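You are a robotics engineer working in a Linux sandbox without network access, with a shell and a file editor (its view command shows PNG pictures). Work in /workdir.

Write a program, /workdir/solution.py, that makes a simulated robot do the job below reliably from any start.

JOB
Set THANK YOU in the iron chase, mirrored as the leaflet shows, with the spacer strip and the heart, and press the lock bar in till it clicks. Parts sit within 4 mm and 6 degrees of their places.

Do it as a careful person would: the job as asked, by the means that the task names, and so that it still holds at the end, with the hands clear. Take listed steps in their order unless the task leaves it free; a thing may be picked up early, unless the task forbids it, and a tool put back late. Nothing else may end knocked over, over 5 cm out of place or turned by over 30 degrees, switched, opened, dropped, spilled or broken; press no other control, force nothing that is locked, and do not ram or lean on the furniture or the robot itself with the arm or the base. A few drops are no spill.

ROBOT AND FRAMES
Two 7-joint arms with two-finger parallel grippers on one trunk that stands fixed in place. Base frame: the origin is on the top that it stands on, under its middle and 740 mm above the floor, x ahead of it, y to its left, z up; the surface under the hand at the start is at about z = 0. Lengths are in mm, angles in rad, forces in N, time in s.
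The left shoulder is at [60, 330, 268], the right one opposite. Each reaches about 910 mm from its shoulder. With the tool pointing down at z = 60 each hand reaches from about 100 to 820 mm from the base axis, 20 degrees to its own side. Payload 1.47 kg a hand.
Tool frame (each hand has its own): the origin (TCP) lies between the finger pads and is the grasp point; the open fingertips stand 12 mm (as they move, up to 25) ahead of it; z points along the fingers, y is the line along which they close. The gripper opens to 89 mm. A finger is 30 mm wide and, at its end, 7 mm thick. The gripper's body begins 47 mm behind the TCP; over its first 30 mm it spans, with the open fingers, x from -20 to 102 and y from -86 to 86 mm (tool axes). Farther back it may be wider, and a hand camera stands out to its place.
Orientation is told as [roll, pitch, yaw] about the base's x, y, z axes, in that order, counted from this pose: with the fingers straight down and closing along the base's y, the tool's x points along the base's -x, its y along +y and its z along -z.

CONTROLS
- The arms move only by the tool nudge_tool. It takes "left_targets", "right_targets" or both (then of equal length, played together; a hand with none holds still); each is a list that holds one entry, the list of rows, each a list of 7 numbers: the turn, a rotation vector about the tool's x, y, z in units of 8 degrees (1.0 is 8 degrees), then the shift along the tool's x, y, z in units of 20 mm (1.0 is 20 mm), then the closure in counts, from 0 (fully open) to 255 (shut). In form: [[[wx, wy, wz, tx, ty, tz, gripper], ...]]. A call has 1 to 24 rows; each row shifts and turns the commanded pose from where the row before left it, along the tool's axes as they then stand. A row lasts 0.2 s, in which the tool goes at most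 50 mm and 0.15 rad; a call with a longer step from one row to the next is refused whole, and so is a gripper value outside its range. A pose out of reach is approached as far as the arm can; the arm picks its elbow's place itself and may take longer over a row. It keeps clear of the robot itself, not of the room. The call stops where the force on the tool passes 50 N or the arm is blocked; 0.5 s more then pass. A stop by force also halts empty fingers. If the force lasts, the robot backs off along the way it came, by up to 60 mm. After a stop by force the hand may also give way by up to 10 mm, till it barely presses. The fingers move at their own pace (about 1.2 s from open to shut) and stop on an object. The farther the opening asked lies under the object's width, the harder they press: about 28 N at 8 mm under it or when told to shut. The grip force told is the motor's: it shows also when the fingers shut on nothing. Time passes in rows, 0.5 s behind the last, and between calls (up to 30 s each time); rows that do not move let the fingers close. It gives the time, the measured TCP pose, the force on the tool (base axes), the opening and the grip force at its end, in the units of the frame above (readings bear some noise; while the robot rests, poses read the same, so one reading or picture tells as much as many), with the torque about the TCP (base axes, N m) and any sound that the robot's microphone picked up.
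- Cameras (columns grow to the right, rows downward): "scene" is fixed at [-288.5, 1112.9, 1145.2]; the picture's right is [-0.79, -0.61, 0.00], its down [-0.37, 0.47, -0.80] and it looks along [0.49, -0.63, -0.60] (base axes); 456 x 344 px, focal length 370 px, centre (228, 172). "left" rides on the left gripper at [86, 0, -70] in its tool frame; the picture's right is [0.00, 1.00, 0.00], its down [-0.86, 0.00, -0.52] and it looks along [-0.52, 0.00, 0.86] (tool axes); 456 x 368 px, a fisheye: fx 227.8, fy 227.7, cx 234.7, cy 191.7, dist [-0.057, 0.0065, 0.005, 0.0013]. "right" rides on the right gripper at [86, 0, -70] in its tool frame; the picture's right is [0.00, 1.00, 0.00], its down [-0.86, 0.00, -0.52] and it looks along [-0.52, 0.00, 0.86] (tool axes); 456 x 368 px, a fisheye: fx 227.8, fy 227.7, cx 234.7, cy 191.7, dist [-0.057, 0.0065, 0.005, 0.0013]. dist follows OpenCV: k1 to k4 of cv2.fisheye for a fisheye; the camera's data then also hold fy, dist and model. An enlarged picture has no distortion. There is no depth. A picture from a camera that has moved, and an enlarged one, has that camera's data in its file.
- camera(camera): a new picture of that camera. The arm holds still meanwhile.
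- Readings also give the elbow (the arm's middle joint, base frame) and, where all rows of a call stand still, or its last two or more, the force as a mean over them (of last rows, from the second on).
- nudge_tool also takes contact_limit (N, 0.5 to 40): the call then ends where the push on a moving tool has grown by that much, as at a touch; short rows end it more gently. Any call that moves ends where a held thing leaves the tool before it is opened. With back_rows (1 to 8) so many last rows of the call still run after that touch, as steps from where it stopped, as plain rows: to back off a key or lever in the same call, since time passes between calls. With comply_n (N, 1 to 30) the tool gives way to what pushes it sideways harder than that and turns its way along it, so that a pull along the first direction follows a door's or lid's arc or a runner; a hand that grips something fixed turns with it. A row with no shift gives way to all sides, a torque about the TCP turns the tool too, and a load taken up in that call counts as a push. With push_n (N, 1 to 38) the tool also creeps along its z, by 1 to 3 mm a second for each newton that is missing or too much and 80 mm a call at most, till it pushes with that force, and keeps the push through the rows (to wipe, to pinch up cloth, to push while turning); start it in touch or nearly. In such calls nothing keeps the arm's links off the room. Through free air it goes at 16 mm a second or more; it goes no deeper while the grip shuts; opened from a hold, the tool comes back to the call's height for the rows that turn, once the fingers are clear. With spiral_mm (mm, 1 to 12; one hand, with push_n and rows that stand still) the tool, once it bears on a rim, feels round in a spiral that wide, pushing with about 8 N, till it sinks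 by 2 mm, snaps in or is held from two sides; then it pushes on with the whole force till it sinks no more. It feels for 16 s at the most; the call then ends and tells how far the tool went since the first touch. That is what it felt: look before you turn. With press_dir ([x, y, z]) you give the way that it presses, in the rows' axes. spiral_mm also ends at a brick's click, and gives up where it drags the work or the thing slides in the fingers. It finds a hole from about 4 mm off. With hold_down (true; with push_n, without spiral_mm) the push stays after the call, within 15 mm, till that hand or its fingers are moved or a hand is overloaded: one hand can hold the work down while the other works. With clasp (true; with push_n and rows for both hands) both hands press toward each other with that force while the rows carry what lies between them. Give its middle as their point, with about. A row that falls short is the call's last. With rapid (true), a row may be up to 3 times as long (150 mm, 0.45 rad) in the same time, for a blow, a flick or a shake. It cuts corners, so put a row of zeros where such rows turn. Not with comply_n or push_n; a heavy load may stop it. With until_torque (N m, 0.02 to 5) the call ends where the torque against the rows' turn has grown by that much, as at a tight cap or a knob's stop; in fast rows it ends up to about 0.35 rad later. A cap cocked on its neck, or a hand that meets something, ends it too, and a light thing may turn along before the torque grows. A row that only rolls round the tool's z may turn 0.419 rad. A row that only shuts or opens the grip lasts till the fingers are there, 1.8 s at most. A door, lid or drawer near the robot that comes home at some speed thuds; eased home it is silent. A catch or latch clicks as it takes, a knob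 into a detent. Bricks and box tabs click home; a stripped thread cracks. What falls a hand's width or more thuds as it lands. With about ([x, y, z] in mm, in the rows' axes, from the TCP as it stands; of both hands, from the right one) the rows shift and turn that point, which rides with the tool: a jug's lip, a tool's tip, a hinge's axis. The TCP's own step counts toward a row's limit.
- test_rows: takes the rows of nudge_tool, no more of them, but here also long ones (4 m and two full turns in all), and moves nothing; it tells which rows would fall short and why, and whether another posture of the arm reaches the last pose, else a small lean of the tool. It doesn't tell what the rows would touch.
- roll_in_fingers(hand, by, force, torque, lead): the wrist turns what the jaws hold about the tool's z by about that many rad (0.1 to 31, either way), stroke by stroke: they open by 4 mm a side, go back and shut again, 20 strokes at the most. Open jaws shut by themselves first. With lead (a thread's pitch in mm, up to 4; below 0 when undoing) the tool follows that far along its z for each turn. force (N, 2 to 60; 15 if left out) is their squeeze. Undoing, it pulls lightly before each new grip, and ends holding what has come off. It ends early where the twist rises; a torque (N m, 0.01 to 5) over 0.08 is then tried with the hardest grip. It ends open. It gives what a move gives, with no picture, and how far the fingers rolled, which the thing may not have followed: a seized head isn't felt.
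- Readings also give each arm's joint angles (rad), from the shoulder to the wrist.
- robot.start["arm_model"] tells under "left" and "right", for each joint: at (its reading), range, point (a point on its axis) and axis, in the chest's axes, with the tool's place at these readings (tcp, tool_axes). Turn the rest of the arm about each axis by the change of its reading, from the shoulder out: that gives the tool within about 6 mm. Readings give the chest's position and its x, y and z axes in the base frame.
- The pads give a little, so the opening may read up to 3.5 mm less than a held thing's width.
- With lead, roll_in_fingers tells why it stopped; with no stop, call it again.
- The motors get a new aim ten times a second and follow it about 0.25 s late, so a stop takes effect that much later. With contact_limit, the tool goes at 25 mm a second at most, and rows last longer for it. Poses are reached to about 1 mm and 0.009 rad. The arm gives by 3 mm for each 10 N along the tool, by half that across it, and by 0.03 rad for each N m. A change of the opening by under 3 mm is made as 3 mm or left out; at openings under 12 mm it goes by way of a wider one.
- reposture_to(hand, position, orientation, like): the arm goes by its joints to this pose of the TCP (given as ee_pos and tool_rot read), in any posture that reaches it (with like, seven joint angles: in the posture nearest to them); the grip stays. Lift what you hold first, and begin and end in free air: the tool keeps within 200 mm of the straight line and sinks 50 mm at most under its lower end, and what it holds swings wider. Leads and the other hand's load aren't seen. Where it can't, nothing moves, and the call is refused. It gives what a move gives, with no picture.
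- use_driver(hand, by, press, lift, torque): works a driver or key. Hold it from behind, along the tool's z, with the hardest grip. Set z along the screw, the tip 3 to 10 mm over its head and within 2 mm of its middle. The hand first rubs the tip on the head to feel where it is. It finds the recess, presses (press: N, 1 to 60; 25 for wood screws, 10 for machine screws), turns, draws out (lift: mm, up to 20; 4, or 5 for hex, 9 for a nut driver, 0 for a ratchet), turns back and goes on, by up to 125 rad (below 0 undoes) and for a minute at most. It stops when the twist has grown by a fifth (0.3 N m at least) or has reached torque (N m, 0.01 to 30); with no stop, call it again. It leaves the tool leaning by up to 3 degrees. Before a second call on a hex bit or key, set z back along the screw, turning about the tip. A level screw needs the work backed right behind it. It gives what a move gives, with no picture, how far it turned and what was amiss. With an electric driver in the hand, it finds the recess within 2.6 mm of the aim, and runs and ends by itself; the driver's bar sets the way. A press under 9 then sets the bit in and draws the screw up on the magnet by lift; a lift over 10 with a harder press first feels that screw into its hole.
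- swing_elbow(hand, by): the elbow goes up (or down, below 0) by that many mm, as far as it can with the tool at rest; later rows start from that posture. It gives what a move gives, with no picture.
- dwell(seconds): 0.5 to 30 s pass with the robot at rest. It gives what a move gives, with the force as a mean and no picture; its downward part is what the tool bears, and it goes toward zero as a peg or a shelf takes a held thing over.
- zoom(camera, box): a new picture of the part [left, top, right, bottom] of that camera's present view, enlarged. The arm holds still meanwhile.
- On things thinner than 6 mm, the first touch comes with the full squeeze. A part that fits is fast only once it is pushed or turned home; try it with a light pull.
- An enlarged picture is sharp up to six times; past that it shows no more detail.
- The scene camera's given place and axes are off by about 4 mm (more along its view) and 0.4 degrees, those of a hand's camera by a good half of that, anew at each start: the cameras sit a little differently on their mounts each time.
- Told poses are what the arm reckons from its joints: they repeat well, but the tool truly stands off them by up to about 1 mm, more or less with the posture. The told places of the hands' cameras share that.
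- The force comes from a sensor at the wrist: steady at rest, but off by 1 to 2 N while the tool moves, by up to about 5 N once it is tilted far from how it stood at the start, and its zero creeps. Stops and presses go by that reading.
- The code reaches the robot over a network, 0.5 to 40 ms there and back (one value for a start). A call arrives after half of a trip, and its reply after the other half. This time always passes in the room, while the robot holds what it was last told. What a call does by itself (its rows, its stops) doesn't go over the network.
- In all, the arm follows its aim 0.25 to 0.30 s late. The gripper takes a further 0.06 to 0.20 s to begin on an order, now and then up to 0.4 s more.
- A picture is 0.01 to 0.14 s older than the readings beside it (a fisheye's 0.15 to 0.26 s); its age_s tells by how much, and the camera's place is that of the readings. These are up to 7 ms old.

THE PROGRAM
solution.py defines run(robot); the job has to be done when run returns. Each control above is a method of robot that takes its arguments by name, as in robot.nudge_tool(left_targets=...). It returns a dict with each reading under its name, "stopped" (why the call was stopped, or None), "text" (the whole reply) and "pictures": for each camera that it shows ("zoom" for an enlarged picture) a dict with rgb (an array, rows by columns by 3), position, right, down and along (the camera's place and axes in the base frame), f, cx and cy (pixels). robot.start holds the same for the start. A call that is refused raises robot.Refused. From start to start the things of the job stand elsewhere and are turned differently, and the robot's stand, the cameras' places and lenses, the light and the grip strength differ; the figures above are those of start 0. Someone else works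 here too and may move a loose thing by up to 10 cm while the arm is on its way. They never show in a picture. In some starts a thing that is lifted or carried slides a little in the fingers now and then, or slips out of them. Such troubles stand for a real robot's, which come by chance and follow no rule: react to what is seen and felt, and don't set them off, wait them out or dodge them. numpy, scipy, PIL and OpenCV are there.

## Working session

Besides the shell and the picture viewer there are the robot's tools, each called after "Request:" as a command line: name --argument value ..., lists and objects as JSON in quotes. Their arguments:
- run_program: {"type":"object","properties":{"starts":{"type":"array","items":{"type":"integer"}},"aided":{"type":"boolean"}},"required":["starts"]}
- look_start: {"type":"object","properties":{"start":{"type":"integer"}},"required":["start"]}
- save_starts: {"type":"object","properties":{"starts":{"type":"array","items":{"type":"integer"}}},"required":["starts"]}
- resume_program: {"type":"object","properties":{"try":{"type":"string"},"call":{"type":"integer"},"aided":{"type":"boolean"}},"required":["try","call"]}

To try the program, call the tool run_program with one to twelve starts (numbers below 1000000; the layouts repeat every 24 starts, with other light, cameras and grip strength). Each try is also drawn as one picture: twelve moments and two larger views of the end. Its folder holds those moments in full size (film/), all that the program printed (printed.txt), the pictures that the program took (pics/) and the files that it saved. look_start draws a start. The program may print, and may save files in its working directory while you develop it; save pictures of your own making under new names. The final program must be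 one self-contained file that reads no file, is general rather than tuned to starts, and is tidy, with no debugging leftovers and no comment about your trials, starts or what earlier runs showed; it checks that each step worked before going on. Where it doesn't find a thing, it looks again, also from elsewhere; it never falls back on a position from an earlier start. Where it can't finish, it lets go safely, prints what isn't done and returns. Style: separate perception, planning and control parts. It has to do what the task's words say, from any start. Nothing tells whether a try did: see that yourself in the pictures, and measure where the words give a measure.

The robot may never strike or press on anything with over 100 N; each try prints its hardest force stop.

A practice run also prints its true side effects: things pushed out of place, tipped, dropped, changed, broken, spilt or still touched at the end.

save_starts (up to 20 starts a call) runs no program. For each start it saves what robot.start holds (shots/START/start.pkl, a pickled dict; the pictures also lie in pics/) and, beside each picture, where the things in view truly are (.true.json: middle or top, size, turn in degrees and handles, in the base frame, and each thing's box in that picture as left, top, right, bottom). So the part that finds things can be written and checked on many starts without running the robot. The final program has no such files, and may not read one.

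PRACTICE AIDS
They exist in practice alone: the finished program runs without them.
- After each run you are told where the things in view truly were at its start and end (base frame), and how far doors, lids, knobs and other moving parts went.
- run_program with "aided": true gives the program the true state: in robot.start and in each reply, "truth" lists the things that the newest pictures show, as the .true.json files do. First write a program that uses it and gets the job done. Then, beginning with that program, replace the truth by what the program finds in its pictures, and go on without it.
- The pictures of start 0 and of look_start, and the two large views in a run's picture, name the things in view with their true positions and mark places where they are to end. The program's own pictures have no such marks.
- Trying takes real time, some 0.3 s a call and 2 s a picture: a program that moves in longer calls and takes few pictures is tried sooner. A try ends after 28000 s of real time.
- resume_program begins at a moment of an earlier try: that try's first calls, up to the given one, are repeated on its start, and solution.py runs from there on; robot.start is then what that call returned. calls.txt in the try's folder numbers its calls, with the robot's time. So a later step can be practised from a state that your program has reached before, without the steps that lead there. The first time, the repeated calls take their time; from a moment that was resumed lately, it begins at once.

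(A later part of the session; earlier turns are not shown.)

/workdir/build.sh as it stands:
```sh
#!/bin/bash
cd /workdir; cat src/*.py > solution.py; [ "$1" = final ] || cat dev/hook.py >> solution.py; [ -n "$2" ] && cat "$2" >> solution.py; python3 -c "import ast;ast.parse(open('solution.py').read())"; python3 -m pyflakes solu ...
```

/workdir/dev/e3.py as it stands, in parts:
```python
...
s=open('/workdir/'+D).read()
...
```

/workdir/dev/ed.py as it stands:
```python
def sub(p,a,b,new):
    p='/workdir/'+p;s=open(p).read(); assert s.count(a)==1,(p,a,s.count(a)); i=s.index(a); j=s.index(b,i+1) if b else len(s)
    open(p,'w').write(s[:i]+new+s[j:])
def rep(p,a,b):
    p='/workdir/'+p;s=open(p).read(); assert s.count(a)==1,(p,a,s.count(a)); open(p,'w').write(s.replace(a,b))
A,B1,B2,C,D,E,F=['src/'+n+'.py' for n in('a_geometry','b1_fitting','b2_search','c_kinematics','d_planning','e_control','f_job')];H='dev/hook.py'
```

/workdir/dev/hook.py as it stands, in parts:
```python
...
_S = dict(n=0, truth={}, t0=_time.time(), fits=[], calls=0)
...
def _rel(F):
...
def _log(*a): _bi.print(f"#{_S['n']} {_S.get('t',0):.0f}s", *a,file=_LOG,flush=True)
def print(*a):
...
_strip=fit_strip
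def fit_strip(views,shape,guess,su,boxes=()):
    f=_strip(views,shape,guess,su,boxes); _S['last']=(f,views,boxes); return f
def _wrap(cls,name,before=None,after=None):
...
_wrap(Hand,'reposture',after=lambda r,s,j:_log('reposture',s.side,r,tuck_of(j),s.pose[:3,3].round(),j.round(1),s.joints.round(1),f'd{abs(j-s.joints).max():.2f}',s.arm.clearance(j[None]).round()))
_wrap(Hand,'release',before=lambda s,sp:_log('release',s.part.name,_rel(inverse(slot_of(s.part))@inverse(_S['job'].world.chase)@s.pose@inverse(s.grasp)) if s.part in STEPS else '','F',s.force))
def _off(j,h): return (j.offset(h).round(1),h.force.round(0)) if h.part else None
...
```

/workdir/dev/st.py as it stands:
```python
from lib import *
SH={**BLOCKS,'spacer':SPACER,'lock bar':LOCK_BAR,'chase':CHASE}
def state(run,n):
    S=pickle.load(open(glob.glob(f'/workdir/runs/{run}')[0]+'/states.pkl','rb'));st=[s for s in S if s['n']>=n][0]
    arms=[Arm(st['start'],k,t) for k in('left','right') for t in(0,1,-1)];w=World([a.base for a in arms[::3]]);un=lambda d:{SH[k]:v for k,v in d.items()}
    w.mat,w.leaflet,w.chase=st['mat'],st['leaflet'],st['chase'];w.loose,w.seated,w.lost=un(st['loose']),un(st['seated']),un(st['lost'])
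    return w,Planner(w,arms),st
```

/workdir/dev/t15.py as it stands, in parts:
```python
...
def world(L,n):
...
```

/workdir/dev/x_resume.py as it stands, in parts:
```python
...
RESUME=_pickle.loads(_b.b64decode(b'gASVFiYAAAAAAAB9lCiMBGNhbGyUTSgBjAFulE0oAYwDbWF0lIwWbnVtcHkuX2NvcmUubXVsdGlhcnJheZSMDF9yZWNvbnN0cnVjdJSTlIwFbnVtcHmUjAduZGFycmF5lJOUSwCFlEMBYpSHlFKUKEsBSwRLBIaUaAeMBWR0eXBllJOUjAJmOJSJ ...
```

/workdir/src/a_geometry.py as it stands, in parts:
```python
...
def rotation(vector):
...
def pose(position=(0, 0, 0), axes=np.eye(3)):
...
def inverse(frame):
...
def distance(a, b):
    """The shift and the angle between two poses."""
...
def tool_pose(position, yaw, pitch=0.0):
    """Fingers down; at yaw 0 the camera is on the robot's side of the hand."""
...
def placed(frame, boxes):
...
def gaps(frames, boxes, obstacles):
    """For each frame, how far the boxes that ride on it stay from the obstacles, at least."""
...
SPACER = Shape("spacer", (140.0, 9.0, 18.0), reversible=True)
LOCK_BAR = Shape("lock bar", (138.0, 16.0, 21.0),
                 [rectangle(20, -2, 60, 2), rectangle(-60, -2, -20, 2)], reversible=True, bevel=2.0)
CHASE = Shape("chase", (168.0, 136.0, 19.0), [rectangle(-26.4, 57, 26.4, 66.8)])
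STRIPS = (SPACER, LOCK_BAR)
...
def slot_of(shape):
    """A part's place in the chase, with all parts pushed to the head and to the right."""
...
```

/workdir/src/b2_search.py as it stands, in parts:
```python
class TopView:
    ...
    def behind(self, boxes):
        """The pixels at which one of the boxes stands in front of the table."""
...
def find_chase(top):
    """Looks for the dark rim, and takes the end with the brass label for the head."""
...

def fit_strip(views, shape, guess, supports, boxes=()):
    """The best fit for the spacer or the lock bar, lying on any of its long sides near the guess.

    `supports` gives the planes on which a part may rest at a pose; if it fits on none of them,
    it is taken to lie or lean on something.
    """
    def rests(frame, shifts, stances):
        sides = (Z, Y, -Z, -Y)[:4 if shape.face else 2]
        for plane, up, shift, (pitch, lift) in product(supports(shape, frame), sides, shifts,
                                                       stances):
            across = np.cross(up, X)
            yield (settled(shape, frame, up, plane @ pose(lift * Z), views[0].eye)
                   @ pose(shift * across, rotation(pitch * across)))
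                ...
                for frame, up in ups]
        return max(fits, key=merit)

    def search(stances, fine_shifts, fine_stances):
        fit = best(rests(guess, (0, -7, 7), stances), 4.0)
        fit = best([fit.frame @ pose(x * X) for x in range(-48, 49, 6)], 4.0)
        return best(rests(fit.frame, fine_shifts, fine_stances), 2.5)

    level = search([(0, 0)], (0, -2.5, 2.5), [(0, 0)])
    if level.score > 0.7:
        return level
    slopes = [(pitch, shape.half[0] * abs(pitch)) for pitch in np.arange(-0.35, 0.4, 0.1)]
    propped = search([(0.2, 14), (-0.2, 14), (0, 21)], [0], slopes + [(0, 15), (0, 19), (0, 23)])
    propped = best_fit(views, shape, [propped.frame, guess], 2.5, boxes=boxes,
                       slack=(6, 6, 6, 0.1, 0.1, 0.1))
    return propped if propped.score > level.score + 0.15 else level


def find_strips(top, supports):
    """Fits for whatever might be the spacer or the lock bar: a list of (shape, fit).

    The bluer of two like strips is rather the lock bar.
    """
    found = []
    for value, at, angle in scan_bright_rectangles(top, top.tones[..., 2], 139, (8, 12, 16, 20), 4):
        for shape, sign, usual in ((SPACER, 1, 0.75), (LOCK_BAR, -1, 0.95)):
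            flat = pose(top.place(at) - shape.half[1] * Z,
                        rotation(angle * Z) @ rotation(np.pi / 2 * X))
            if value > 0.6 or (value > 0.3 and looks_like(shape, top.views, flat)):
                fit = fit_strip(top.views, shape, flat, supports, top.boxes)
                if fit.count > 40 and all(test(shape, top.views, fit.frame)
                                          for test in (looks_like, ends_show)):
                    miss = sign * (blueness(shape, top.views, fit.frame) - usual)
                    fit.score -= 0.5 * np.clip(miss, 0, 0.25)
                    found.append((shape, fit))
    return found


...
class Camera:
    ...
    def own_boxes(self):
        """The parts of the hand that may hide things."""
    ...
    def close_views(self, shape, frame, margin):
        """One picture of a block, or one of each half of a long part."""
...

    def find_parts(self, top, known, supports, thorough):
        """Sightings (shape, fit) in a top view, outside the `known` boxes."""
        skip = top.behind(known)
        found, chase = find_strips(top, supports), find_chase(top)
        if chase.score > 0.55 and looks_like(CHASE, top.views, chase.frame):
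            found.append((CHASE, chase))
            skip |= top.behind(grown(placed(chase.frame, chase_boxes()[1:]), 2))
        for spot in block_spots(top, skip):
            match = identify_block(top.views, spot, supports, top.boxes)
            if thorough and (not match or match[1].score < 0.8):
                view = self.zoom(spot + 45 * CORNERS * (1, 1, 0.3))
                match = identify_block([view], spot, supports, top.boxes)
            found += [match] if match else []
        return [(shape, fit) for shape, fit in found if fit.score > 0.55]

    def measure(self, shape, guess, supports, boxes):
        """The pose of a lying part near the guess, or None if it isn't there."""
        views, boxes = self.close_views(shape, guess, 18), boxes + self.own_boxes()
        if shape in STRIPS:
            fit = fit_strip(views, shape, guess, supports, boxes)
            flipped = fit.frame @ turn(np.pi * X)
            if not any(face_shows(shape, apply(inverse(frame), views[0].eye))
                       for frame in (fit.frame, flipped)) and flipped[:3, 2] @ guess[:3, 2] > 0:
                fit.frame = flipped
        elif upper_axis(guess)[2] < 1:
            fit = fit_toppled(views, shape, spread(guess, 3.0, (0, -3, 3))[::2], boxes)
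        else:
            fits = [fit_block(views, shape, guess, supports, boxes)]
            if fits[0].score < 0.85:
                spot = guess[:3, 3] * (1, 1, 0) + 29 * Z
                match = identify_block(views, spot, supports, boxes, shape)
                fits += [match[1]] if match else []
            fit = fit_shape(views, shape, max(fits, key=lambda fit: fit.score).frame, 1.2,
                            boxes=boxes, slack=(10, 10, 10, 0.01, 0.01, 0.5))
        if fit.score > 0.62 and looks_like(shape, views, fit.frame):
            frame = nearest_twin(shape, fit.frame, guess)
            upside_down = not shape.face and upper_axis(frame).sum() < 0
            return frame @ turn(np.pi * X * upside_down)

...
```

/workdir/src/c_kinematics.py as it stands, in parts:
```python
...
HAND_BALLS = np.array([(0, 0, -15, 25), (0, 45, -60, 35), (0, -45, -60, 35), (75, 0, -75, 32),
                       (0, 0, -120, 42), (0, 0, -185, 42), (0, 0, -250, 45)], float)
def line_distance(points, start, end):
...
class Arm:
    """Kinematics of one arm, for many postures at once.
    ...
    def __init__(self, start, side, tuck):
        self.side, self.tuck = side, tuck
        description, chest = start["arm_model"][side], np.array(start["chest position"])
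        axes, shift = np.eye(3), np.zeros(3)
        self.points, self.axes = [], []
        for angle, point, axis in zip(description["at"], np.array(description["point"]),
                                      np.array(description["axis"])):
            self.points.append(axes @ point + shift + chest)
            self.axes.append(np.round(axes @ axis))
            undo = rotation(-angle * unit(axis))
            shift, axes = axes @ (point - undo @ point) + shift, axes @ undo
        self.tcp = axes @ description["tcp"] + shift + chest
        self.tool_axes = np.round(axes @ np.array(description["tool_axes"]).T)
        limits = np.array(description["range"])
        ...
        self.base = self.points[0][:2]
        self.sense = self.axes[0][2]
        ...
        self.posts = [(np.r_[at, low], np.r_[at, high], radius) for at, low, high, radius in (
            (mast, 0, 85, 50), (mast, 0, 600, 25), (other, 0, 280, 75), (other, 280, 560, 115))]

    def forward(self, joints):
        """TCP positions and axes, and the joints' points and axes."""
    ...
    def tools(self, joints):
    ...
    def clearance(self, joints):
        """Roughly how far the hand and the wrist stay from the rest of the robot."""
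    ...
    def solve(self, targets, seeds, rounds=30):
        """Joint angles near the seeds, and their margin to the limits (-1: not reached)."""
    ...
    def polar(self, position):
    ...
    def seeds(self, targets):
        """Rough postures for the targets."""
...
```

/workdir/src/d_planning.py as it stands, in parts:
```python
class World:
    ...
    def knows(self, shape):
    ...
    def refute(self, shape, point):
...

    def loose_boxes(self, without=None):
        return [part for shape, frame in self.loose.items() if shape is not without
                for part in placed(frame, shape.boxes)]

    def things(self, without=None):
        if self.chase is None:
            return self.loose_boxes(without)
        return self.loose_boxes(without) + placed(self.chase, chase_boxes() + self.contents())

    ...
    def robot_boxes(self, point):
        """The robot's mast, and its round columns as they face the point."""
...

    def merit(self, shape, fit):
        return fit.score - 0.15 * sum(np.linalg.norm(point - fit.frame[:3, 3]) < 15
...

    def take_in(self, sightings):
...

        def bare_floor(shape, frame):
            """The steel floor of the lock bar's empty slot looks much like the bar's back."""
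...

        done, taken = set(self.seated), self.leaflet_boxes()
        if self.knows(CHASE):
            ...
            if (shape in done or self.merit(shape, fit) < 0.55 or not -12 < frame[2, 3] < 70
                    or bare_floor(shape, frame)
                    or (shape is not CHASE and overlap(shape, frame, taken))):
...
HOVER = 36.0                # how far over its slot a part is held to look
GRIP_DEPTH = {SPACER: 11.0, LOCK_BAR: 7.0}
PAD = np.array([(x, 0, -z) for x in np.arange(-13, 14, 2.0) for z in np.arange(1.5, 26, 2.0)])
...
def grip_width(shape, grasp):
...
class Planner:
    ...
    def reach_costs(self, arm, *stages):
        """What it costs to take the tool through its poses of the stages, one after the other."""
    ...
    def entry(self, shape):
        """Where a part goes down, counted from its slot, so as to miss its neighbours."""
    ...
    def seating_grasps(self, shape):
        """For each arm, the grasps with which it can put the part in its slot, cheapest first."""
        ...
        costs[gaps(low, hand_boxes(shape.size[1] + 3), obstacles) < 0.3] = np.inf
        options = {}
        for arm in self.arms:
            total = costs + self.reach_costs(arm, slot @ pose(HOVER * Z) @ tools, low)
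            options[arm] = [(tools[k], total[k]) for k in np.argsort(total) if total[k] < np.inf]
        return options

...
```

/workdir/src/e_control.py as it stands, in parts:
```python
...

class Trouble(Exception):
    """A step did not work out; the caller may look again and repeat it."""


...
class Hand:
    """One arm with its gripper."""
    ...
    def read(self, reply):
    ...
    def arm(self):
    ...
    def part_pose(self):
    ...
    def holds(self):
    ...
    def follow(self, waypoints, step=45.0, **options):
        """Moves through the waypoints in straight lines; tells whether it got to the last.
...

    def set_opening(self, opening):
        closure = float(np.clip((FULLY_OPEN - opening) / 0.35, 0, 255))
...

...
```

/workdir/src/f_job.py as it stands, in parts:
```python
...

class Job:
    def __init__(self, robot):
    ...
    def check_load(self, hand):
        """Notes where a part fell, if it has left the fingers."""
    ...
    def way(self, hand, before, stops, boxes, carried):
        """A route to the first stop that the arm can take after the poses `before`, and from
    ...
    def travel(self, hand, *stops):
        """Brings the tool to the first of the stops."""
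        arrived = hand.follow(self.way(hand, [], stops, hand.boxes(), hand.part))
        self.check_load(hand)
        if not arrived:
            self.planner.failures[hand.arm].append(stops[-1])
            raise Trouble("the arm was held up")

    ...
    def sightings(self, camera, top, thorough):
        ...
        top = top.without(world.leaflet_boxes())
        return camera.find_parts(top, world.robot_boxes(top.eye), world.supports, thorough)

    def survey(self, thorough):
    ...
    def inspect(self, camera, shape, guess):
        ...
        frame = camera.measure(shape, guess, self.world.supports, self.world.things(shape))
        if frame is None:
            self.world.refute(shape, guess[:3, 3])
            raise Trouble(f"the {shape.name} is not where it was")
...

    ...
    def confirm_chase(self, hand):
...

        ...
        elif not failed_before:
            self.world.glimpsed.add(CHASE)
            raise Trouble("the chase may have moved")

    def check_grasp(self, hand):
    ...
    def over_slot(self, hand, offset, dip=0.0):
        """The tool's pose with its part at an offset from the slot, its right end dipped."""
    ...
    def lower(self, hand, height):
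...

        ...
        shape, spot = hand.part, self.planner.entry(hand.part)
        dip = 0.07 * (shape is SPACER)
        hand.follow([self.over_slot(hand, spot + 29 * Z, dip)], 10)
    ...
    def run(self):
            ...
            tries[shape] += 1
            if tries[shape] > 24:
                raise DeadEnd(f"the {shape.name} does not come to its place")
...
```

Request:
resume_program --try "031_start165" --call 296

```text
start 165: the program ran to its end; ended at 493 s after 0 calls; force stops 0; side effects: none; picture: runs/032_start165/film.png
truly, at the start (base frame, mm): iron chase middle [172.0, 198.0, 18.0], turned 89.0 degrees; letter t block middle [164.0, 417.0, 20.0], turned 4.0 degrees; letter h block middle [279.0, -25.0, 20.0], turned 86.0 degrees; letter a block middle [371.0, 559.0, 20.0], turned -97.0 degrees; letter n block middle [198.0, 28.0, 20.0], turned -112.0 degrees; letter k block middle [450.0, 579.0, 20.0], turned -170.0 degrees; letter y block middle [334.0, 620.0, 20.0], turned 93.0 degrees; letter o block middle [250.0, 639.0, 20.0], turned 13.0 degrees; heart block middle [349.0, -81.0, 20.0], turned 168.0 degrees; spacer strip middle [384.0, 297.0, 17.0], turned -87.0 degrees; lock bar middle [375.0, 426.0, 16.0], turned -156.0 degrees; till plug middle [770.0, -380.0, 186.0], turned 90.0 degrees; outlet box middle [770.0, -380.0, 172.0], turned 90.0 degrees; letter l block middle [310.0, 560.0, 20.0], turned -100.0 degrees; wood type leaflet middle [584.0, 390.0, 133.0], turned -90.0 degrees; letter e block middle [225.0, 420.0, 20.0], turned -86.0 degrees
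truly, at the end (base frame, mm): iron chase middle [172.0, 198.0, 18.0], turned 89.0 degrees; letter t block middle [139.0, 256.0, 24.0], turned 89.0 degrees; letter h block middle [140.0, 229.0, 24.0], turned 89.0 degrees; letter a block middle [138.0, 200.0, 24.0], turned 89.0 degrees; letter n block middle [137.0, 170.0, 24.0], turned -91.0 degrees; letter k block middle [137.0, 142.0, 24.0], turned 89.0 degrees; letter y block middle [334.0, 620.0, 20.0], turned 93.0 degrees; letter o block middle [250.0, 639.0, 20.0], turned 13.0 degrees; letter u block middle [173.0, -132.0, 20.0], turned 49.0 degrees; heart block middle [349.0, -81.0, 20.0], turned 168.0 degrees; spacer strip middle [375.0, 1.0, 17.0], turned -180.0 degrees; lock bar middle [375.0, 426.0, 16.0], turned -156.0 degrees; green work mat middle [310.0, 200.0, 4.0], turned -90.0 degrees; sample book leaflet middle [199.0, -25.0, -172.0], turned -90.0 degrees; outlet box middle [770.0, 30.0, 172.0], turned 90.0 degrees; receipt printer plug middle [770.0, 30.0, 186.0], turned 90.0 degrees
```

View /workdir/runs/031_start165/film/05_528s.png

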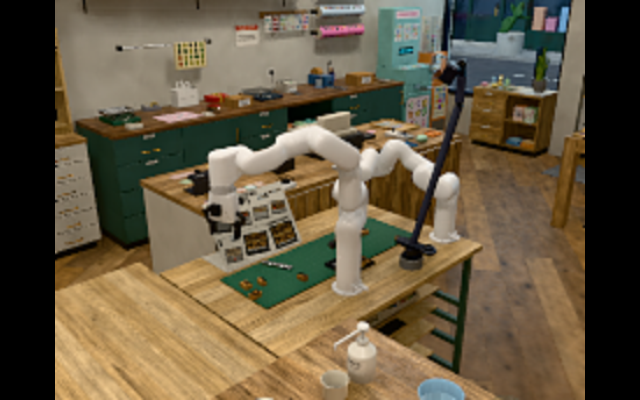

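```bash
cd /workdir && cat runs/032_start165/log.txt | cut -c1-200; awk -F'[# ]' '$2>=1386 && $2<1440' runs/031_start165/log.txt | cut -c1-150 | head -24
```

```text
#296 0s left [-0.49  0.   -0.78  1.71  0.    1.42 -2.5 ] [200. 789. 341.] [76.1, 381.0, 560.9]
#296 0s right [-0.06  0.26  0.88  2.25 -0.28  0.75  1.  ] [376.   0.  95.] [167.8, -296.2, 543.2]
#296 0s real 345 cpu 1
#1386 1806s PICK spacer right open 23.0 tuck 0 grasp [ 0.   0.  22.5] [1. 0. 0.] goal False
#1395 1819s held spacer 0.94 [1.11 0.20 -0.92 r[-0.  0.  0.]] w8.6
#1397 1819s chase hover 0.84 (172.4,198.1,16.6 y89.1 T0.3) true(172,198,18.0 y89 T0) [0.06 -0.43 -0.12 r[0.  0.  0.1]]
#1399 1822s  sink True to 15.0 False (array([ -3.6, -18.4,  15.6]), array([ 1., -1., -1.]))
#1400 1825s  slide touch False (array([ -2.2, -18.6,  15.1]), array([ 1., -1., -1.]))
#1402 1828s  sink False to 0.3 True (array([ -2.3, -19.1,  12.2]), array([ 0., -1., -1.]))
#1406 1830s held spacer 0.94 [-0.12 0.07 -0.14 r[-0.   0.2 -0. ]] w8.6
#1408 1830s chase hover 0.82 (172.3,198.2,16.6 y89.2 T0.3) true(172,198,18.0 y89 T0) [0.02 0.04 -0.05 r[0. 0. 0.]]
#1410 1833s  sink True to 15.0 False (array([ -3.1, -18.2,  15.6]), array([ 1., -1., -1.]))
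#1411 1836s  slide touch False (array([ -2. , -18. ,  15.5]), array([ 1., -1., -1.]))
#1413 1839s  sink False to 0.3 True (array([ -3.1, -18. ,  12.9]), array([ 0., -1., -1.]))
#1417 1841s held spacer 0.94 [-0.01 0.44 0.12 r[-0.   0.2 -0. ]] w8.6
#1419 1841s chase hover 0.83 (171.9,198.2,16.6 y89.1 T0.3) true(172,198,18.0 y89 T0) [0.02 0.41 -0.04 r[ 0.  0. -0.]]
#1421 1845s  sink True to 15.0 False (array([ -3.6, -18.4,  15. ]), array([ 0., -1., -1.]))
#1422 1848s  slide touch False (array([  0.9, -18.3,  14.4]), array([ 0., -1., -1.]))
#1425 1852s  sink True to 0.3 False (array([ -0.4, -18.8,   3. ]), array([ 0., -1., -1.]))
#1425 1852s release spacer [-0.38 -18.83 3.00 r[0.1 0.7 0. ]] F [ 0.4 -0.7 -1.4]
#1427 1855s PUSH 18.8
#1432 1860s chase hover 0.74 (171.3,197.8,16.4 y88.9 T0.3) true(172,198,18.0 y89 T0) [-0.40 0.59 -0.15 r[-0.  -0.  -0.2]]
```

```bash
cd /workdir/dev && cat resume.py && python3 - <<'E'
from ed import *
rep(B2,'def fit_strip(views, shape, guess, supports, boxes=()):','def fit_strip(views, shape, guess, supports, props, boxes):')
rep(B2,'''it is taken to lie or lean on something.''','''it may lie or lean on one of the boxes `props`.''')
rep(B2,'''    level = search([(0, 0)], (0, -2.5, 2.5), [(0, 0)])
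    if level.score > 0.7:
        return level
''','''    def near_prop(frame, gap):
        return bool(props) and gaps([frame], shape.boxes, props)[0] < gap

    level = search([(0, 0)], (0, -2.5, 2.5), [(0, 0)])
    if level.score > 0.7 or not near_prop(guess, 15):
        return level
''')
rep(B2,'''    return propped if propped.score > level.score + 0.15 else level''','''    return propped if propped.score > level.score + 0.15 and near_prop(propped.frame, 3) else level''')
rep(B2,'def find_strips(top, supports):','def find_strips(top, supports, props):')
rep(B2,'fit = fit_strip(top.views, shape, flat, supports, top.boxes)','fit = fit_strip(top.views, shape, flat, supports, props, top.boxes)')
rep(B2,'''    def find_parts(self, top, known, supports, thorough):
        """Sightings (shape, fit) in a top view, outside the `known` boxes."""
        skip = top.behind(known)
        found, chase = find_strips(top, supports), find_chase(top)''','''    def find_parts(self, top, robot, supports, props, thorough):
        """Sightings (shape, fit) in a top view, outside the `robot`'s boxes."""
        skip = top.behind(robot)
        found, chase = find_strips(top, supports, props), find_chase(top)''')
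rep(B2,'''    def measure(self, shape, guess, supports, boxes):
        """The pose of a lying part near the guess, or None if it isn't there."""
        views, boxes = self.close_views(shape, guess, 18), boxes + self.own_boxes()
        if shape in STRIPS:
            fit = fit_strip(views, shape, guess, supports, boxes)''','''    def measure(self, shape, guess, supports, others):
        """The pose of a part that lies near the guess, among the boxes `others`, or None."""
        views, boxes = self.close_views(shape, guess, 18), others + self.own_boxes()
        if shape in STRIPS:
            fit = fit_strip(views, shape, guess, supports, others, boxes)''')
rep(F,'''        return camera.find_parts(top, world.robot_boxes(top.eye), world.supports, thorough)''','''        return camera.find_parts(top, world.robot_boxes(top.eye), world.supports,
                                 world.things(*STRIPS), thorough)''')
rep(D,'''    def loose_boxes(self, without=None):
        return [part for shape, frame in self.loose.items() if shape is not without
''','''    def loose_boxes(self, *without):
        return [part for shape, frame in self.loose.items() if shape not in without
''')
rep(D,'''    def things(self, without=None):
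        if self.chase is None:
            return self.loose_boxes(without)
        return self.loose_boxes(without) + placed(''','''    def things(self, *without):
        if self.chase is None:
            return self.loose_boxes(*without)
        return self.loose_boxes(*without) + placed(''')
rep(H,'''def fit_strip(views,shape,guess,su,boxes=()):
    f=_strip(views,shape,guess,su,boxes)''','''def fit_strip(views,shape,guess,su,props,boxes):
    f=_strip(views,shape,guess,su,props,boxes)''')
rep(E,'''    def set_opening(self, opening):''','''    def raise_elbow(self):
        """Long swings leave the elbow out to one side; plans count on its being on top."""
        far_out = self.arm.polar(self.pose[:3, 3])[0] > 400
        if far_out and not self.arm.tuck and self.joints[1] > 0.4 and 0.6 < abs(self.joints[2]) < 2:
            with suppress(self.robot.Refused):
                self.read(self.robot.swing_elbow(hand=self.side, by=ELBOW_SWING))
            if distance(self.pose, self.aim)[0] > 1.2:
                self.aim = self.pose.copy()

    def set_opening(self, opening):''')
rep(E,'''class Trouble(Exception):''','''ELBOW_SWING = 250.0


class Trouble(Exception):''')
rep(F,'''        arrived = hand.follow(self.way(hand, [], stops, hand.boxes(), hand.part))
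''','''        arrived = hand.follow(self.way(hand, [], stops, hand.boxes(), hand.part))
        if arrived:
            hand.raise_elbow()
''')
rep(F,'''        self.world.glimpsed.add(CHASE)
        raise Trouble(f"the {shape.name} does not go in")''','''        self.world.glimpsed.add(CHASE)
        self.planner.failures[hand.arm].append(self.over_slot(hand, entry + 8 * Z))
        raise Trouble(f"the {shape.name} does not go in")''')
rep(F,'tries[shape] > 24','tries[shape] > 36')
rep(H,"_wrap(Hand,'release'","""_re=Hand.raise_elbow
def _r2(s):
    j,n,p=s.joints,_S['n'],s.pose;_re(s)
    if _S['n']>n:_log('elbow',s.side,j.round(1),s.joints.round(1),np.round(distance(p,s.pose),3),s.reply['stopped'])
Hand.raise_elbow=_r2
_wrap(Hand,'release'""")
E
cd .. && python3 dev/resume.py 031_start165 246 && ./build.sh dev dev/x_resume.py
```

```text
import sys,glob,pickle,base64
d=glob.glob(f'/workdir/runs/{sys.argv[1]}*')[0]
st=[s for s in pickle.load(open(d+'/states.pkl','rb')) if s['n']==int(sys.argv[2])][0]
open('/workdir/dev/x_resume.py','w').write(f"\nimport base64 as _b\nRESUME=_pickle.loads(_b.b64decode({base64.b64encode(pickle.dumps(st))!r}))\n"+(open(sys.argv[3]).read() if len(sys.argv)>3 else ''))
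print(d,'call',st['call'])
/workdir/runs/031_start165 call 246
2617 solution.py
```

Request:
resume_program --try "031_start165" --call 246 --aided true

```text
start 165: the program ran to its end; ended at 1102 s after 483 calls; force stops 0; side effects: none; picture: runs/033_start165/film.png
truly, at the start (base frame, mm): iron chase middle [172.0, 198.0, 18.0], turned 89.0 degrees; letter t block middle [164.0, 417.0, 20.0], turned 4.0 degrees; letter h block middle [279.0, -25.0, 20.0], turned 86.0 degrees; letter a block middle [371.0, 559.0, 20.0], turned -97.0 degrees; letter n block middle [198.0, 28.0, 20.0], turned -112.0 degrees; letter k block middle [450.0, 579.0, 20.0], turned -170.0 degrees; letter y block middle [334.0, 620.0, 20.0], turned 93.0 degrees; letter o block middle [250.0, 639.0, 20.0], turned 13.0 degrees; heart block middle [349.0, -81.0, 20.0], turned 168.0 degrees; spacer strip middle [384.0, 297.0, 17.0], turned -87.0 degrees; lock bar middle [375.0, 426.0, 16.0], turned -156.0 degrees; till plug middle [770.0, -380.0, 186.0], turned 90.0 degrees; outlet box middle [770.0, -380.0, 172.0], turned 90.0 degrees; letter l block middle [310.0, 560.0, 20.0], turned -100.0 degrees; wood type leaflet middle [584.0, 390.0, 133.0], turned -90.0 degrees; letter e block middle [225.0, 420.0, 20.0], turned -86.0 degrees
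truly, at the end (base frame, mm): iron chase middle [172.0, 199.0, 18.0], turned 89.0 degrees; letter t block middle [139.0, 257.0, 24.0], turned 89.0 degrees; letter h block middle [138.0, 229.0, 24.0], turned 89.0 degrees; letter a block middle [138.0, 200.0, 24.0], turned 89.0 degrees; letter n block middle [137.0, 170.0, 24.0], turned -91.0 degrees; letter k block middle [137.0, 143.0, 24.0], turned 89.0 degrees; letter y block middle [190.0, 255.0, 24.0], turned 89.0 degrees; letter o block middle [189.0, 225.0, 24.0], turned -91.0 degrees; letter u block middle [189.0, 196.0, 24.0], turned 89.0 degrees; heart block middle [188.0, 155.0, 24.0], turned 89.0 degrees; spacer strip middle [163.0, 199.0, 21.0], turned -91.0 degrees; lock bar middle [219.0, 198.0, 23.0], turned 89.0 degrees; letter l block middle [310.0, 560.0, 20.0], turned -100.0 degrees
THANK YOU is set and locked.
```

```bash
cd /workdir && grep -E 'elbow|Again|REFUSED|short|PICK|sink False' runs/033_start165/log.txt | cut -c1-160 | head -50
```

```text
#247 0s   TEST left hand would fall short: row 16, 17, 18 (row 16: joint 1, 7 at its end (1 is at the shoulder); short by 16.0 mm and 0.035 rad; another posture
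#257 451s PICK spacer right open 23.0 tuck 0 grasp [ 0.   0.  22.5] [1. 0. 0.] goal False
#269 463s   ! nudge_ right hand out of reach, approached as far as the arm can: row 1 (row 1: the arm would meet the other arm; short by 6.0 mm and 0.052 rad) [
#269 463s   short right [5.59 0.06] [180. 196.  77.] [ 0.9  0.5  0.5  1.9 -0.3  0.8  0. ] [ 0.2 -0.1  0.6]
#270 467s  sink False to 15.0 False (array([ -2.2, -17. ,  28.8]), array([ 0., -0.,  0.]))
#278 472s  sink False to 15.0 False (array([ -4.2, -18.4,  31.5]), array([0., 0., 1.]))
#286 478s  sink False to 15.0 False (array([ -3.7, -18.4,  31.1]), array([0., 0., 0.]))
#288 480s Again: the spacer does not go in.
#301 503s elbow right [ 0.2  1.   1.3  1.7 -0.7  1.3 -1.5] [ 0.7  0.5  0.6  1.7 -0.1  1.1 -1.9] [0.46 0.  ] None
#309 509s PICK spacer right open 23.0 tuck 0 grasp [-0.   0.  22.5] [-1.  0.  0.] goal False
#323 532s  sink False to 15.0 False (array([ -3.4, -17.5,  25.1]), array([-0., -0.,  0.]))
#331 538s  sink False to 15.0 False (array([ -3.9, -18.9,  28. ]), array([ 0., -0.,  0.]))
#339 543s  sink False to 15.0 False (array([ -2.9, -17.4,  28.1]), array([ 0., -0.,  0.]))
#341 545s Again: the spacer does not go in.
#361 576s PICK spacer right open 23.0 tuck 0 grasp [-7.2  0.  23.1] [0.96 0.   0.3 ] goal False
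#406 645s PICK Y left open 56.0 tuck 0 grasp [-4.1  0.  24.9] [-0.85  0.   -0.52] goal False
#435 684s PICK O left open 56.0 tuck 0 grasp [-4.1  0.  24.9] [-0.85  0.   -0.52] goal False
#463 725s PICK U left open 41.5 tuck 0 grasp [ 0.   0.  22.3] [0. 1. 0.] goal (375.0,0.0,18.0 y0.0 T0.0)
#473 746s elbow left [ 2.1  0.7 -1.4  2.2  0.9  1.   1.7] [ 1.6  0.3 -0.8  2.3  0.3  0.7  2.2] [0.75 0.01] None
#487 772s PICK U right open 56.0 tuck 0 grasp [-1.8  0.  25.9] [0.96 0.   0.3 ] goal False
#494 786s elbow right [ 0.2  0.6  1.1  2.2 -0.9  0.5  0.4] [ 0.8  0.3  0.5  2.2 -0.2  0.3 -0.1] [1.02 0.01] None
#509 807s elbow right [ 0.4  0.7  0.9  1.7 -0.3  1.1 -1.7] [ 0.8  0.5  0.4  1.7  0.   1.1 -2. ] [0.28 0.  ] None
#517 813s PICK heart right open 56.0 tuck 0 grasp [ 0.   0.  25.2] [1. 0. 0.] goal False
#541 850s elbow right [ 0.6  0.6  0.7  1.7 -0.1  1.1 -1.8] [ 0.7  0.5  0.5  1.7 -0.   1.1 -1.9] [0.33 0.  ] None
#569 878s PICK lock bar left open 35.0 tuck 0 grasp [ 32.  -20.6   0. ] [1. 0. 0.] goal False
#603 936s   short right [36.86  0.58] [372. -22.  89.] [ 0.5  0.2  0.3  2.2 -0.1  0.9 -1.7] [-0.3 -1.3 -0.3]
#603 936s Again: the lock bar slipped out.
#623 970s elbow left [ 0.2  0.6  0.8  1.8 -0.6  0.9  0.4] [ 0.8  0.4  0.1  1.9 -0.   0.8  0.1] [0.52 0.  ] None
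#626 970s PICK lock bar left open 35.0 tuck 0 grasp [-32.  -20.6   0. ] [-1.  0.  0.] goal False
#664 1026s PICK lock bar right open 30.0 tuck 0 grasp [ 0.   0.  28.1] [1. 0. 0.] goal False
#672 1040s elbow right [ 0.6  0.6  0.8  1.9 -0.5  0.9  0.1] [ 1.   0.5  0.3  1.9 -0.2  0.8 -0.2] [0.59 0.  ] None
#707 1080s   short right [11.81  0.  ] [219. 197. 100.] [ 1.   0.4  0.4  1.9 -0.2  0.9 -0.1] [-0.2 -1.3 -0.3]
#711 1088s elbow right [ 0.6  0.6  0.7  1.7 -0.2  1.1 -1.8] [ 0.7  0.5  0.6  1.7 -0.1  1.1 -1.9] [0.2 0. ] None
```

```bash
cd /workdir/dev && python3 - <<'E'
from st import *
w,p,st=state('031_start165',246)
a=[x for x in p.arms if x.side=='right' and not x.tuck][0]
g=Arm.clearance.__globals__
def parts(j):
    joints=np.array([j],float)
    position, frame, points, axes = a.forward(joints)
    wrist=points[:,5:6]
    balls = np.concatenate([position[:, None] + HAND_BALLS[:, :3] @ frame.transpose(0, 2, 1), wrist + 35 * axes[:, 5:6], wrist - 35 * axes[:, 5:6], wrist - 110 * axes[:, 4:5]], 1)
    r=np.r_[HAND_BALLS[:, 3], 48, 48, 45]
    print(position.round(),'wrist',wrist.round()[0],[(line_distance(balls,s,e)-rad-r)[0].round().astype(int).tolist() for s,e,rad in a.posts[2:]])
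for j in ([0.9,0.5,0.5,1.9,-0.3,0.8,0],[0.5,0.7,1.0,1.9,-0.7,1.0,0.3],[0.4,1.0,1.3,1.8,-1.1,1.3,0.4]): 
    T=tool_pose((181,196,76),0);T=a.tools(np.array([j]))
    T[0,:3,3]=(181,196,76)
    jj,_=a.solve(T,np.array([j]));parts(jj[0])
o=p.seating_grasps(SPACER)
for arm,l in o.items():
    if l: print(arm.side,arm.tuck,[(t[:3,3].round(0).tolist(),t[:3,0].round(1).tolist(),round(c,1)) for t,c in l[:5]])
t=o[a][0][0];T=(w.chase@pose(p.entry(SPACER)+29*Z)@slot_of(SPACER)@t)[None];jj,_=a.solve(T,a.seeds(T));print(jj.round(1));parts(jj[0])
E
```

```text
[[181. 196.  76.]] wrist [[182. 115. 321.]] [[81, 105, 45, 30, 67, 68, 72, 112, 147, 219], [122, 109, 61, 40, 45, 29, 27, 68, 104, 157]]
[[181. 196.  76.]] wrist [[201. 134. 326.]] [[80, 103, 40, 30, 60, 58, 59, 112, 138, 225], [121, 107, 58, 43, 39, 19, 14, 67, 94, 168]]
[[181. 196.  76.]] wrist [[194. 139. 328.]] [[79, 96, 42, 16, 53, 47, 45, 112, 123, 226], [121, 99, 62, 34, 33, 8, -2, 68, 78, 175]]
left 0 [([-1.0, 0.0, 22.0], [-0.9, 0.0, -0.5], np.float64(2.2)), ([-13.0, 0.0, 22.0], [-0.9, 0.0, -0.5], np.float64(2.4)), ([-7.0, 0.0, 23.0], [-1.0, 0.0, -0.3], np.float64(2.8)), ([11.0, 0.0, 22.0], [-0.9, 0.0, -0.5], np.float64(2.8)), ([-19.0, 0.0, 23.0], [-1.0, 0.0, -0.3], np.float64(3.0))]
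left 1 [([0.0, 0.0, 22.0], [1.0, 0.0, 0.0], np.float64(3.9)), ([12.0, 0.0, 22.0], [1.0, 0.0, 0.0], np.float64(4.5)), ([-12.0, -0.0, 22.0], [1.0, 0.0, 0.0], np.float64(4.7)), ([-0.0, 0.0, 22.0], [-1.0, 0.0, 0.0], np.float64(4.8)), ([12.0, -0.0, 22.0], [-1.0, 0.0, 0.0], np.float64(5.0))]
left -1 [([0.0, 0.0, 22.0], [1.0, 0.0, 0.0], np.float64(3.9)), ([-0.0, 0.0, 22.0], [-1.0, 0.0, 0.0], np.float64(3.9)), ([12.0, 0.0, 22.0], [1.0, 0.0, 0.0], np.float64(4.5)), ([12.0, -0.0, 22.0], [-1.0, 0.0, 0.0], np.float64(4.5)), ([-12.0, -0.0, 22.0], [1.0, 0.0, 0.0], np.float64(4.6))]
right 0 [([0.0, 0.0, 22.0], [1.0, 0.0, 0.0], np.float64(0.4)), ([-12.0, -0.0, 22.0], [1.0, 0.0, 0.0], np.float64(1.0)), ([12.0, 0.0, 22.0], [1.0, 0.0, 0.0], np.float64(1.0)), ([-0.0, 0.0, 22.0], [-1.0, 0.0, 0.0], np.float64(1.3)), ([-7.0, 0.0, 23.0], [1.0, 0.0, 0.3], np.float64(1.5))]
[[ 1.3  0.4  0.   2.  -0.   0.8 -0.2]]
[[181. 195.  72.]] wrist [[163. 120. 319.]] [[82, 105, 44, 29, 64, 64, 66, 94, 137, 199], [125, 111, 64, 43, 44, 26, 21, 51, 94, 137]]
```

```bash
cd /workdir/dev && python3 - <<'E'
from ed import *
rep(C,'(other, 280, 560, 115)','(other, 280, 560, 122)')
rep(D,'''GRIP_DEPTH = {''','''SPACER_DIP = 0.07           # how much the spacer's right end leads on the way in
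GRIP_DEPTH = {''')
rep(D,'''        options = {}
        for arm in self.arms:
            total = costs + self.reach_costs(arm, slot @ pose(HOVER * Z) @ tools, low)
''','''        high = slot @ pose(HOVER * Z, rotation(SPACER_DIP * (shape is SPACER) * Y)) @ tools
        options = {}
        for arm in self.arms:
            total = costs + self.reach_costs(arm, high, low)
''')
rep(F,'dip = 0.07 * (shape is SPACER)','dip = SPACER_DIP * (shape is SPACER)')
E
cd .. && grep STATE runs/031_start145/log.txt | tail -1 && cat > dev/x_lost.py <<'E'
RESUME.update(call=922,n=922,active='left'); RESUME['loose'].pop('lock bar',None); RESUME['lost']['lock bar']=np.array([252,86,60.])
_jrun=Job.run
def _jr(s):
    for h in s.hands.values(): h.aim=h.pose.copy()
    s.hands['left'].closure=255.0
    _jrun(s)
Job.run=_jr
E
N=$(grep STATE runs/031_start145/log.txt | tail -1 | cut -d' ' -f1 | tr -d '#'); python3 dev/resume.py 031_start145 $N dev/x_lost.py && ./build.sh dev dev/x_resume.py; sed -n '920,925p' runs/031_start145/calls.txt
```

```text
#905 1250s STATE lock bar right [ 1.1  0.6 -0.1  1.5  0.1  1.   1. ]
/workdir/runs/031_start145 call 905
2626 solution.py
920 1275.9 s nudge_tool
921 1275.9 s test_rows
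922 1277.7 s nudge_tool
923 1277.7 s test_rows
924 1283.1 s nudge_tool
925 1284.7 s nudge_tool
```

Request:
resume_program --try "031_start145" --call 922 --aided true

```text
start 145: the program ran to its end; ended at 1518 s after 177 calls; force stops 0; side effects: none; picture: runs/034_start145/film.png
truly, at the start (base frame, mm): iron chase middle [190.0, 101.0, 18.0], turned -7.0 degrees; letter t block middle [152.0, 613.0, 18.0], turned -155.0 degrees; letter h block middle [375.0, 117.0, 20.0], turned 157.0 degrees; letter a block middle [447.0, 300.0, 20.0], turned -145.0 degrees; letter n block middle [89.0, 226.0, 12.0], turned -163.0 degrees; letter k block middle [314.0, 624.0, 20.0], turned -139.0 degrees; letter y block middle [226.0, 585.0, 20.0], turned 157.0 degrees; letter o block middle [447.0, 566.0, 20.0], turned -71.0 degrees; letter u block middle [147.0, -174.0, 17.0], turned 138.0 degrees; heart block middle [312.0, -87.0, 20.0], turned -62.0 degrees; spacer strip middle [381.0, 225.0, 17.0], turned 104.0 degrees; lock bar middle [447.0, 456.0, 16.0], turned 100.0 degrees; letter e block middle [225.0, 420.0, 20.0], turned -86.0 degrees; wood type leaflet middle [584.0, 390.0, 133.0], turned -90.0 degrees; letter l block middle [310.0, 560.0, 20.0], turned -100.0 degrees; green work mat middle [310.0, 200.0, 4.0], turned -90.0 degrees
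truly, at the end (base frame, mm): iron chase middle [190.0, 101.0, 18.0], turned -7.0 degrees; letter t block middle [251.0, 128.0, 24.0], turned -7.0 degrees; letter h block middle [224.0, 131.0, 24.0], turned -7.0 degrees; letter a block middle [195.0, 135.0, 24.0], turned -7.0 degrees; letter n block middle [166.0, 138.0, 24.0], turned 173.0 degrees; letter k block middle [138.0, 142.0, 24.0], turned -7.0 degrees; letter y block middle [245.0, 77.0, 24.0], turned -7.0 degrees; letter o block middle [215.0, 81.0, 24.0], turned 173.0 degrees; letter u block middle [186.0, 84.0, 24.0], turned -7.0 degrees; heart block middle [146.0, 89.0, 24.0], turned -7.0 degrees; spacer strip middle [192.0, 109.0, 21.0], turned -7.0 degrees; lock bar middle [185.0, 54.0, 23.0], turned 173.0 degrees; letter l block middle [310.0, 560.0, 20.0], turned -100.0 degrees
THANK YOU is set and locked.
```

```bash
cd /workdir && grep -vE 'SEATED|STATE|TEST|reposture|elbow' runs/034_start145/log.txt | cut -c1-170 | head -50
```

```text
#937 1282s world [489. 180. 605.] chase (190.4,98.9,16.5 y-7.1 T0.5) missing [] off [('lock bar', '(201.2,54.8,40.4 y175.2 T166.1)', 'true(301,129,34.0 y-3 T14)')]
#937 1282s  plan lock bar left 0 2.0 False
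#942 1307s measure lock bar True 0.73 (185.3,54.7,21.3 y173.8 T179.4) true(301,129,34.0 y-3 T14) vs guess [20.01 -1.17 14.76 r[-1.2 13.4  1.4]]
#947 1316s measure lock bar True 0.84 (183.6,53.6,21.3 y173.0 T179.5) true(301,129,34.0 y-3 T14) vs guess [1.53 -1.24 -0.01 r[-0.   0.1  0.8]]
#947 1316s DRAG lock bar None 0
#947 1316s Again: there is no way to take the lock bar.
#957 1320s world [489. 180. 605.] chase (190.4,98.9,16.5 y-7.1 T0.5) missing ['lock bar'] off []
#959 1342s mount left [2.08 -0.06 0.14 r[-0.1 -0.   0.1]]
#976 1362s mount left [2.08 -0.06 0.14 r[-0.1 -0.   0.1]]
#988 1378s mount right [-0.45 1.25 6.27 r[-0.1 -0.1 -0.1]]
#1008 1401s mount right [-0.45 1.25 6.27 r[-0.1 -0.1 -0.1]]
#1014 1401s world [489. 180. 605.] chase (190.4,98.9,16.5 y-7.1 T0.5) missing ['lock bar'] off []
#1027 1409s world [489. 180. 605.] chase (190.4,98.9,16.5 y-7.1 T0.5) missing [] off []
#1027 1409s  plan lock bar left 0 0.6 False
#1036 1446s measure lock bar True 0.86 (301.6,128.8,35.4 y177.0 T13.9) true(301,129,34.0 y-3 T14) vs guess [-3.41 -0.69 1.14 r[ 3.1 -2.2  1.4]]
#1037 1446s PICK lock bar left open 30.0 tuck 0 grasp [ 0.   0.  28.1] [-1.  0.  0.] goal False
#1047 1464s held lock bar 0.89 [0.90 -2.00 -1.36 r[-0.  -0.4  0.1]] w15.6
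#1049 1464s chase hover 0.71 (190.9,99.4,16.7 y-7.3 T0.5) true(190,101,18.0 y-7 T0) [0.49 0.61 0.16 r[ 0.   0.  -0.2]]
#1051 1468s  sink True to 17.0 False (array([-0.7, -5.4, 17. ]), array([-1., -1., -1.]))
#1052 1471s  slide touch True (array([ 0.2,  0.1, 17.5]), array([-1., -2., -1.]))
#1054 1473s  sink True to 9.3 False (array([-0.1, -0.1,  9.3]), array([-1., -4.,  0.]))
#1054 1473s release lock bar [-0.12 -0.13 9.29 r[ 0.3 -0.3 -0.2]] F [-1.2 -3.8  0. ]
#1061 1481s chase above 0.88 (191.4,100.1,16.6 y-7.1 T0.2) true(190,101,18.0 y-7 T0) [0.33 0.78 -0.08 r[-0.2  0.2  0.2]]
#1063 1481s measure lock bar True 0.90 (185.4,52.9,21.4 y-7.0 T0.2) true(185,54,24.0 y173 T0) vs guess [-0.11 0.27 -0.08 r[0.1 0.1 0. ]]
#1068 1487s chase hover 0.81 (191.0,99.4,17.0 y-7.0 T0.2) true(190,101,18.0 y-7 T0) [-0.22 -0.74 0.32 r[0. 0. 0.]]
#1077 1500s   ! nudge_ heard: snap [-6.3, 7.7, 26.0]
#1077 1500s press True [-6.3  7.7 26. ]
#1078 1502s   short left [8.32 0.  ] [185.  52. 103.] [ 0.9 -0.4  0.3  2.8  0.1  0.7 -2.2] [-0.6 -1.2 -0.1]
#1083 1508s chase above 0.88 (191.4,99.8,16.7 y-7.0 T0.2) true(190,101,18.0 y-7 T0) [0.28 0.41 -0.24 r[ 0. -0.  0.]]
#1084 1508s measure T True 0.94 (252.1,126.9,21.3 y-7.0 T0.3) true(251,128,22.4 y-7 T0) vs guess [0.90 1.36 -0.17 r[ 0. -0.  0.]]
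#1085 1508s measure H True 0.92 (224.8,130.4,20.6 y-6.9 T0.3) true(224,131,22.4 y-7 T0) vs guess [1.22 1.56 -0.76 r[0.2 0.2 0.1]]
#1086 1508s measure A True 0.82 (195.9,135.4,19.3 y-6.8 T6.1) true(195,135,22.4 y-7 T0) vs guess [0.93 2.90 -2.08 r[5.9 1.  0.2]]
#1087 1508s measure N True 0.83 (166.5,137.7,20.2 y-7.0 T0.2) true(166,138,22.4 y173 T0) vs guess [1.09 1.66 -1.03 r[-0.1  0.   0.1]]
#1088 1508s measure K True 0.91 (139.0,141.1,20.1 y-7.1 T0.3) true(138,142,22.4 y-7 T0) vs guess [0.80 1.65 -1.11 r[ 0.1  0.3 -0. ]]
#1090 1508s measure spacer True 0.90 (193.0,108.6,20.3 y-7.0 T0.2) true(192,109,21.0 y-7 T0) vs guess [1.96 7.08 0.09 r[-0. -0. -0.]]
#1091 1508s measure Y True 0.83 (246.0,75.7,20.2 y-7.0 T0.5) true(245,77,22.4 y-7 T0) vs guess [1.88 0.83 -1.15 r[ 0.  -0.3  0. ]]
#1092 1508s measure O True 0.84 (216.3,79.6,21.6 y-6.1 T0.7) true(215,81,22.4 y173 T0) vs guess [1.47 1.07 0.38 r[-0.3 -0.5  0.9]]
#1093 1508s measure U True 0.90 (186.5,83.8,22.6 y-7.0 T4.5) true(186,84,22.4 y-7 T0) vs guess [0.60 1.59 1.40 r[ 1.1  4.5 -0. ]]
#1094 1508s measure heart True 0.89 (147.3,88.4,22.4 y-7.2 T0.0) true(146,89,22.4 y-7 T0) vs guess [2.18 1.41 1.33 r[-0.1  0.1 -0.2]]
#1096 1508s measure lock bar True 0.91 (185.8,52.9,21.6 y-6.9 T0.3) true(185,54,23.0 y173 T0) vs guess [0.25 0.23 0.00 r[0.1 0.  0.1]]
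#1096 1508s THANK YOU is set and locked.
#1099 1518s real 1366 cpu 111
```

```bash
cd /workdir/dev && python3 - <<'E'
from ed import *
sub(D,'''        def bare_floor(shape, frame):''','''        done, taken =''','')
rep(D,'or bare_floor(shape, frame)','or self.bare_floor(shape, frame)')
rep(D,'''    def merit(self, shape, fit):''','''    def bare_floor(self, shape, frame):
        """The steel floor of the lock bar's empty slot looks much like the bar's back."""
        return (shape is LOCK_BAR and frame[2, 2] < 0.7 and self.knows(CHASE)
                and all(abs(inverse(self.chase @ slot_of(shape)) @ frame)[:3, 3] < (20, 6, 9)))

    def merit(self, shape, fit):''')
rep(F,'''        if frame is None:
            self.world.refute(shape, guess[:3, 3])''','''        if frame is None or self.world.bare_floor(shape, frame):
            self.world.refute(shape, guess[:3, 3])''')
E
cat > x_drop.py <<'E'

_seat=Job.seat; _dropped=set()
def _s(job,hand):
    sh=hand.part
    if sh not in _dropped and not (RESUME and sh.name==RESUME.get('skip')):
        _dropped.add(sh)
        rng=np.random.default_rng(int(abs(job.world.chase[0,3])*1000)+len(_dropped))
        goal=job.over_slot(hand,job.planner.entry(sh)+HOVER*Z)
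        route=job.way(hand,[],[goal],hand.boxes(),sh)
        near=[k for k,w in enumerate(route) if distance(w,goal)[0]<110]
        k=rng.choice(near)
        hand.follow(route[:k+1])
        if hand.holds():
            _log('DROP',sh.name,_rel(inverse(job.world.chase)@hand.part_pose()))
            hand.set_opening(grip_width(sh,hand.grasp)+10); hand.set_opening(0)
        job.check_load(hand)
    _seat(job,hand)
Job.seat=_s
E
cd .. && sed -i 's/tries\[shape\] > 36/tries[shape] > MOST_TRIES/' src/f_job.py && python3 - <<'E'
import sys;sys.path.insert(0,'/workdir/dev')
from ed import *
rep(F,'class Job:','MOST_TRIES = 36             # for one part\n\n\nclass Job:')
E
echo 'MOST_TRIES=10' >> dev/x_drop.py; ./build.sh dev dev/x_drop.py
```

```text
2638 solution.py
```

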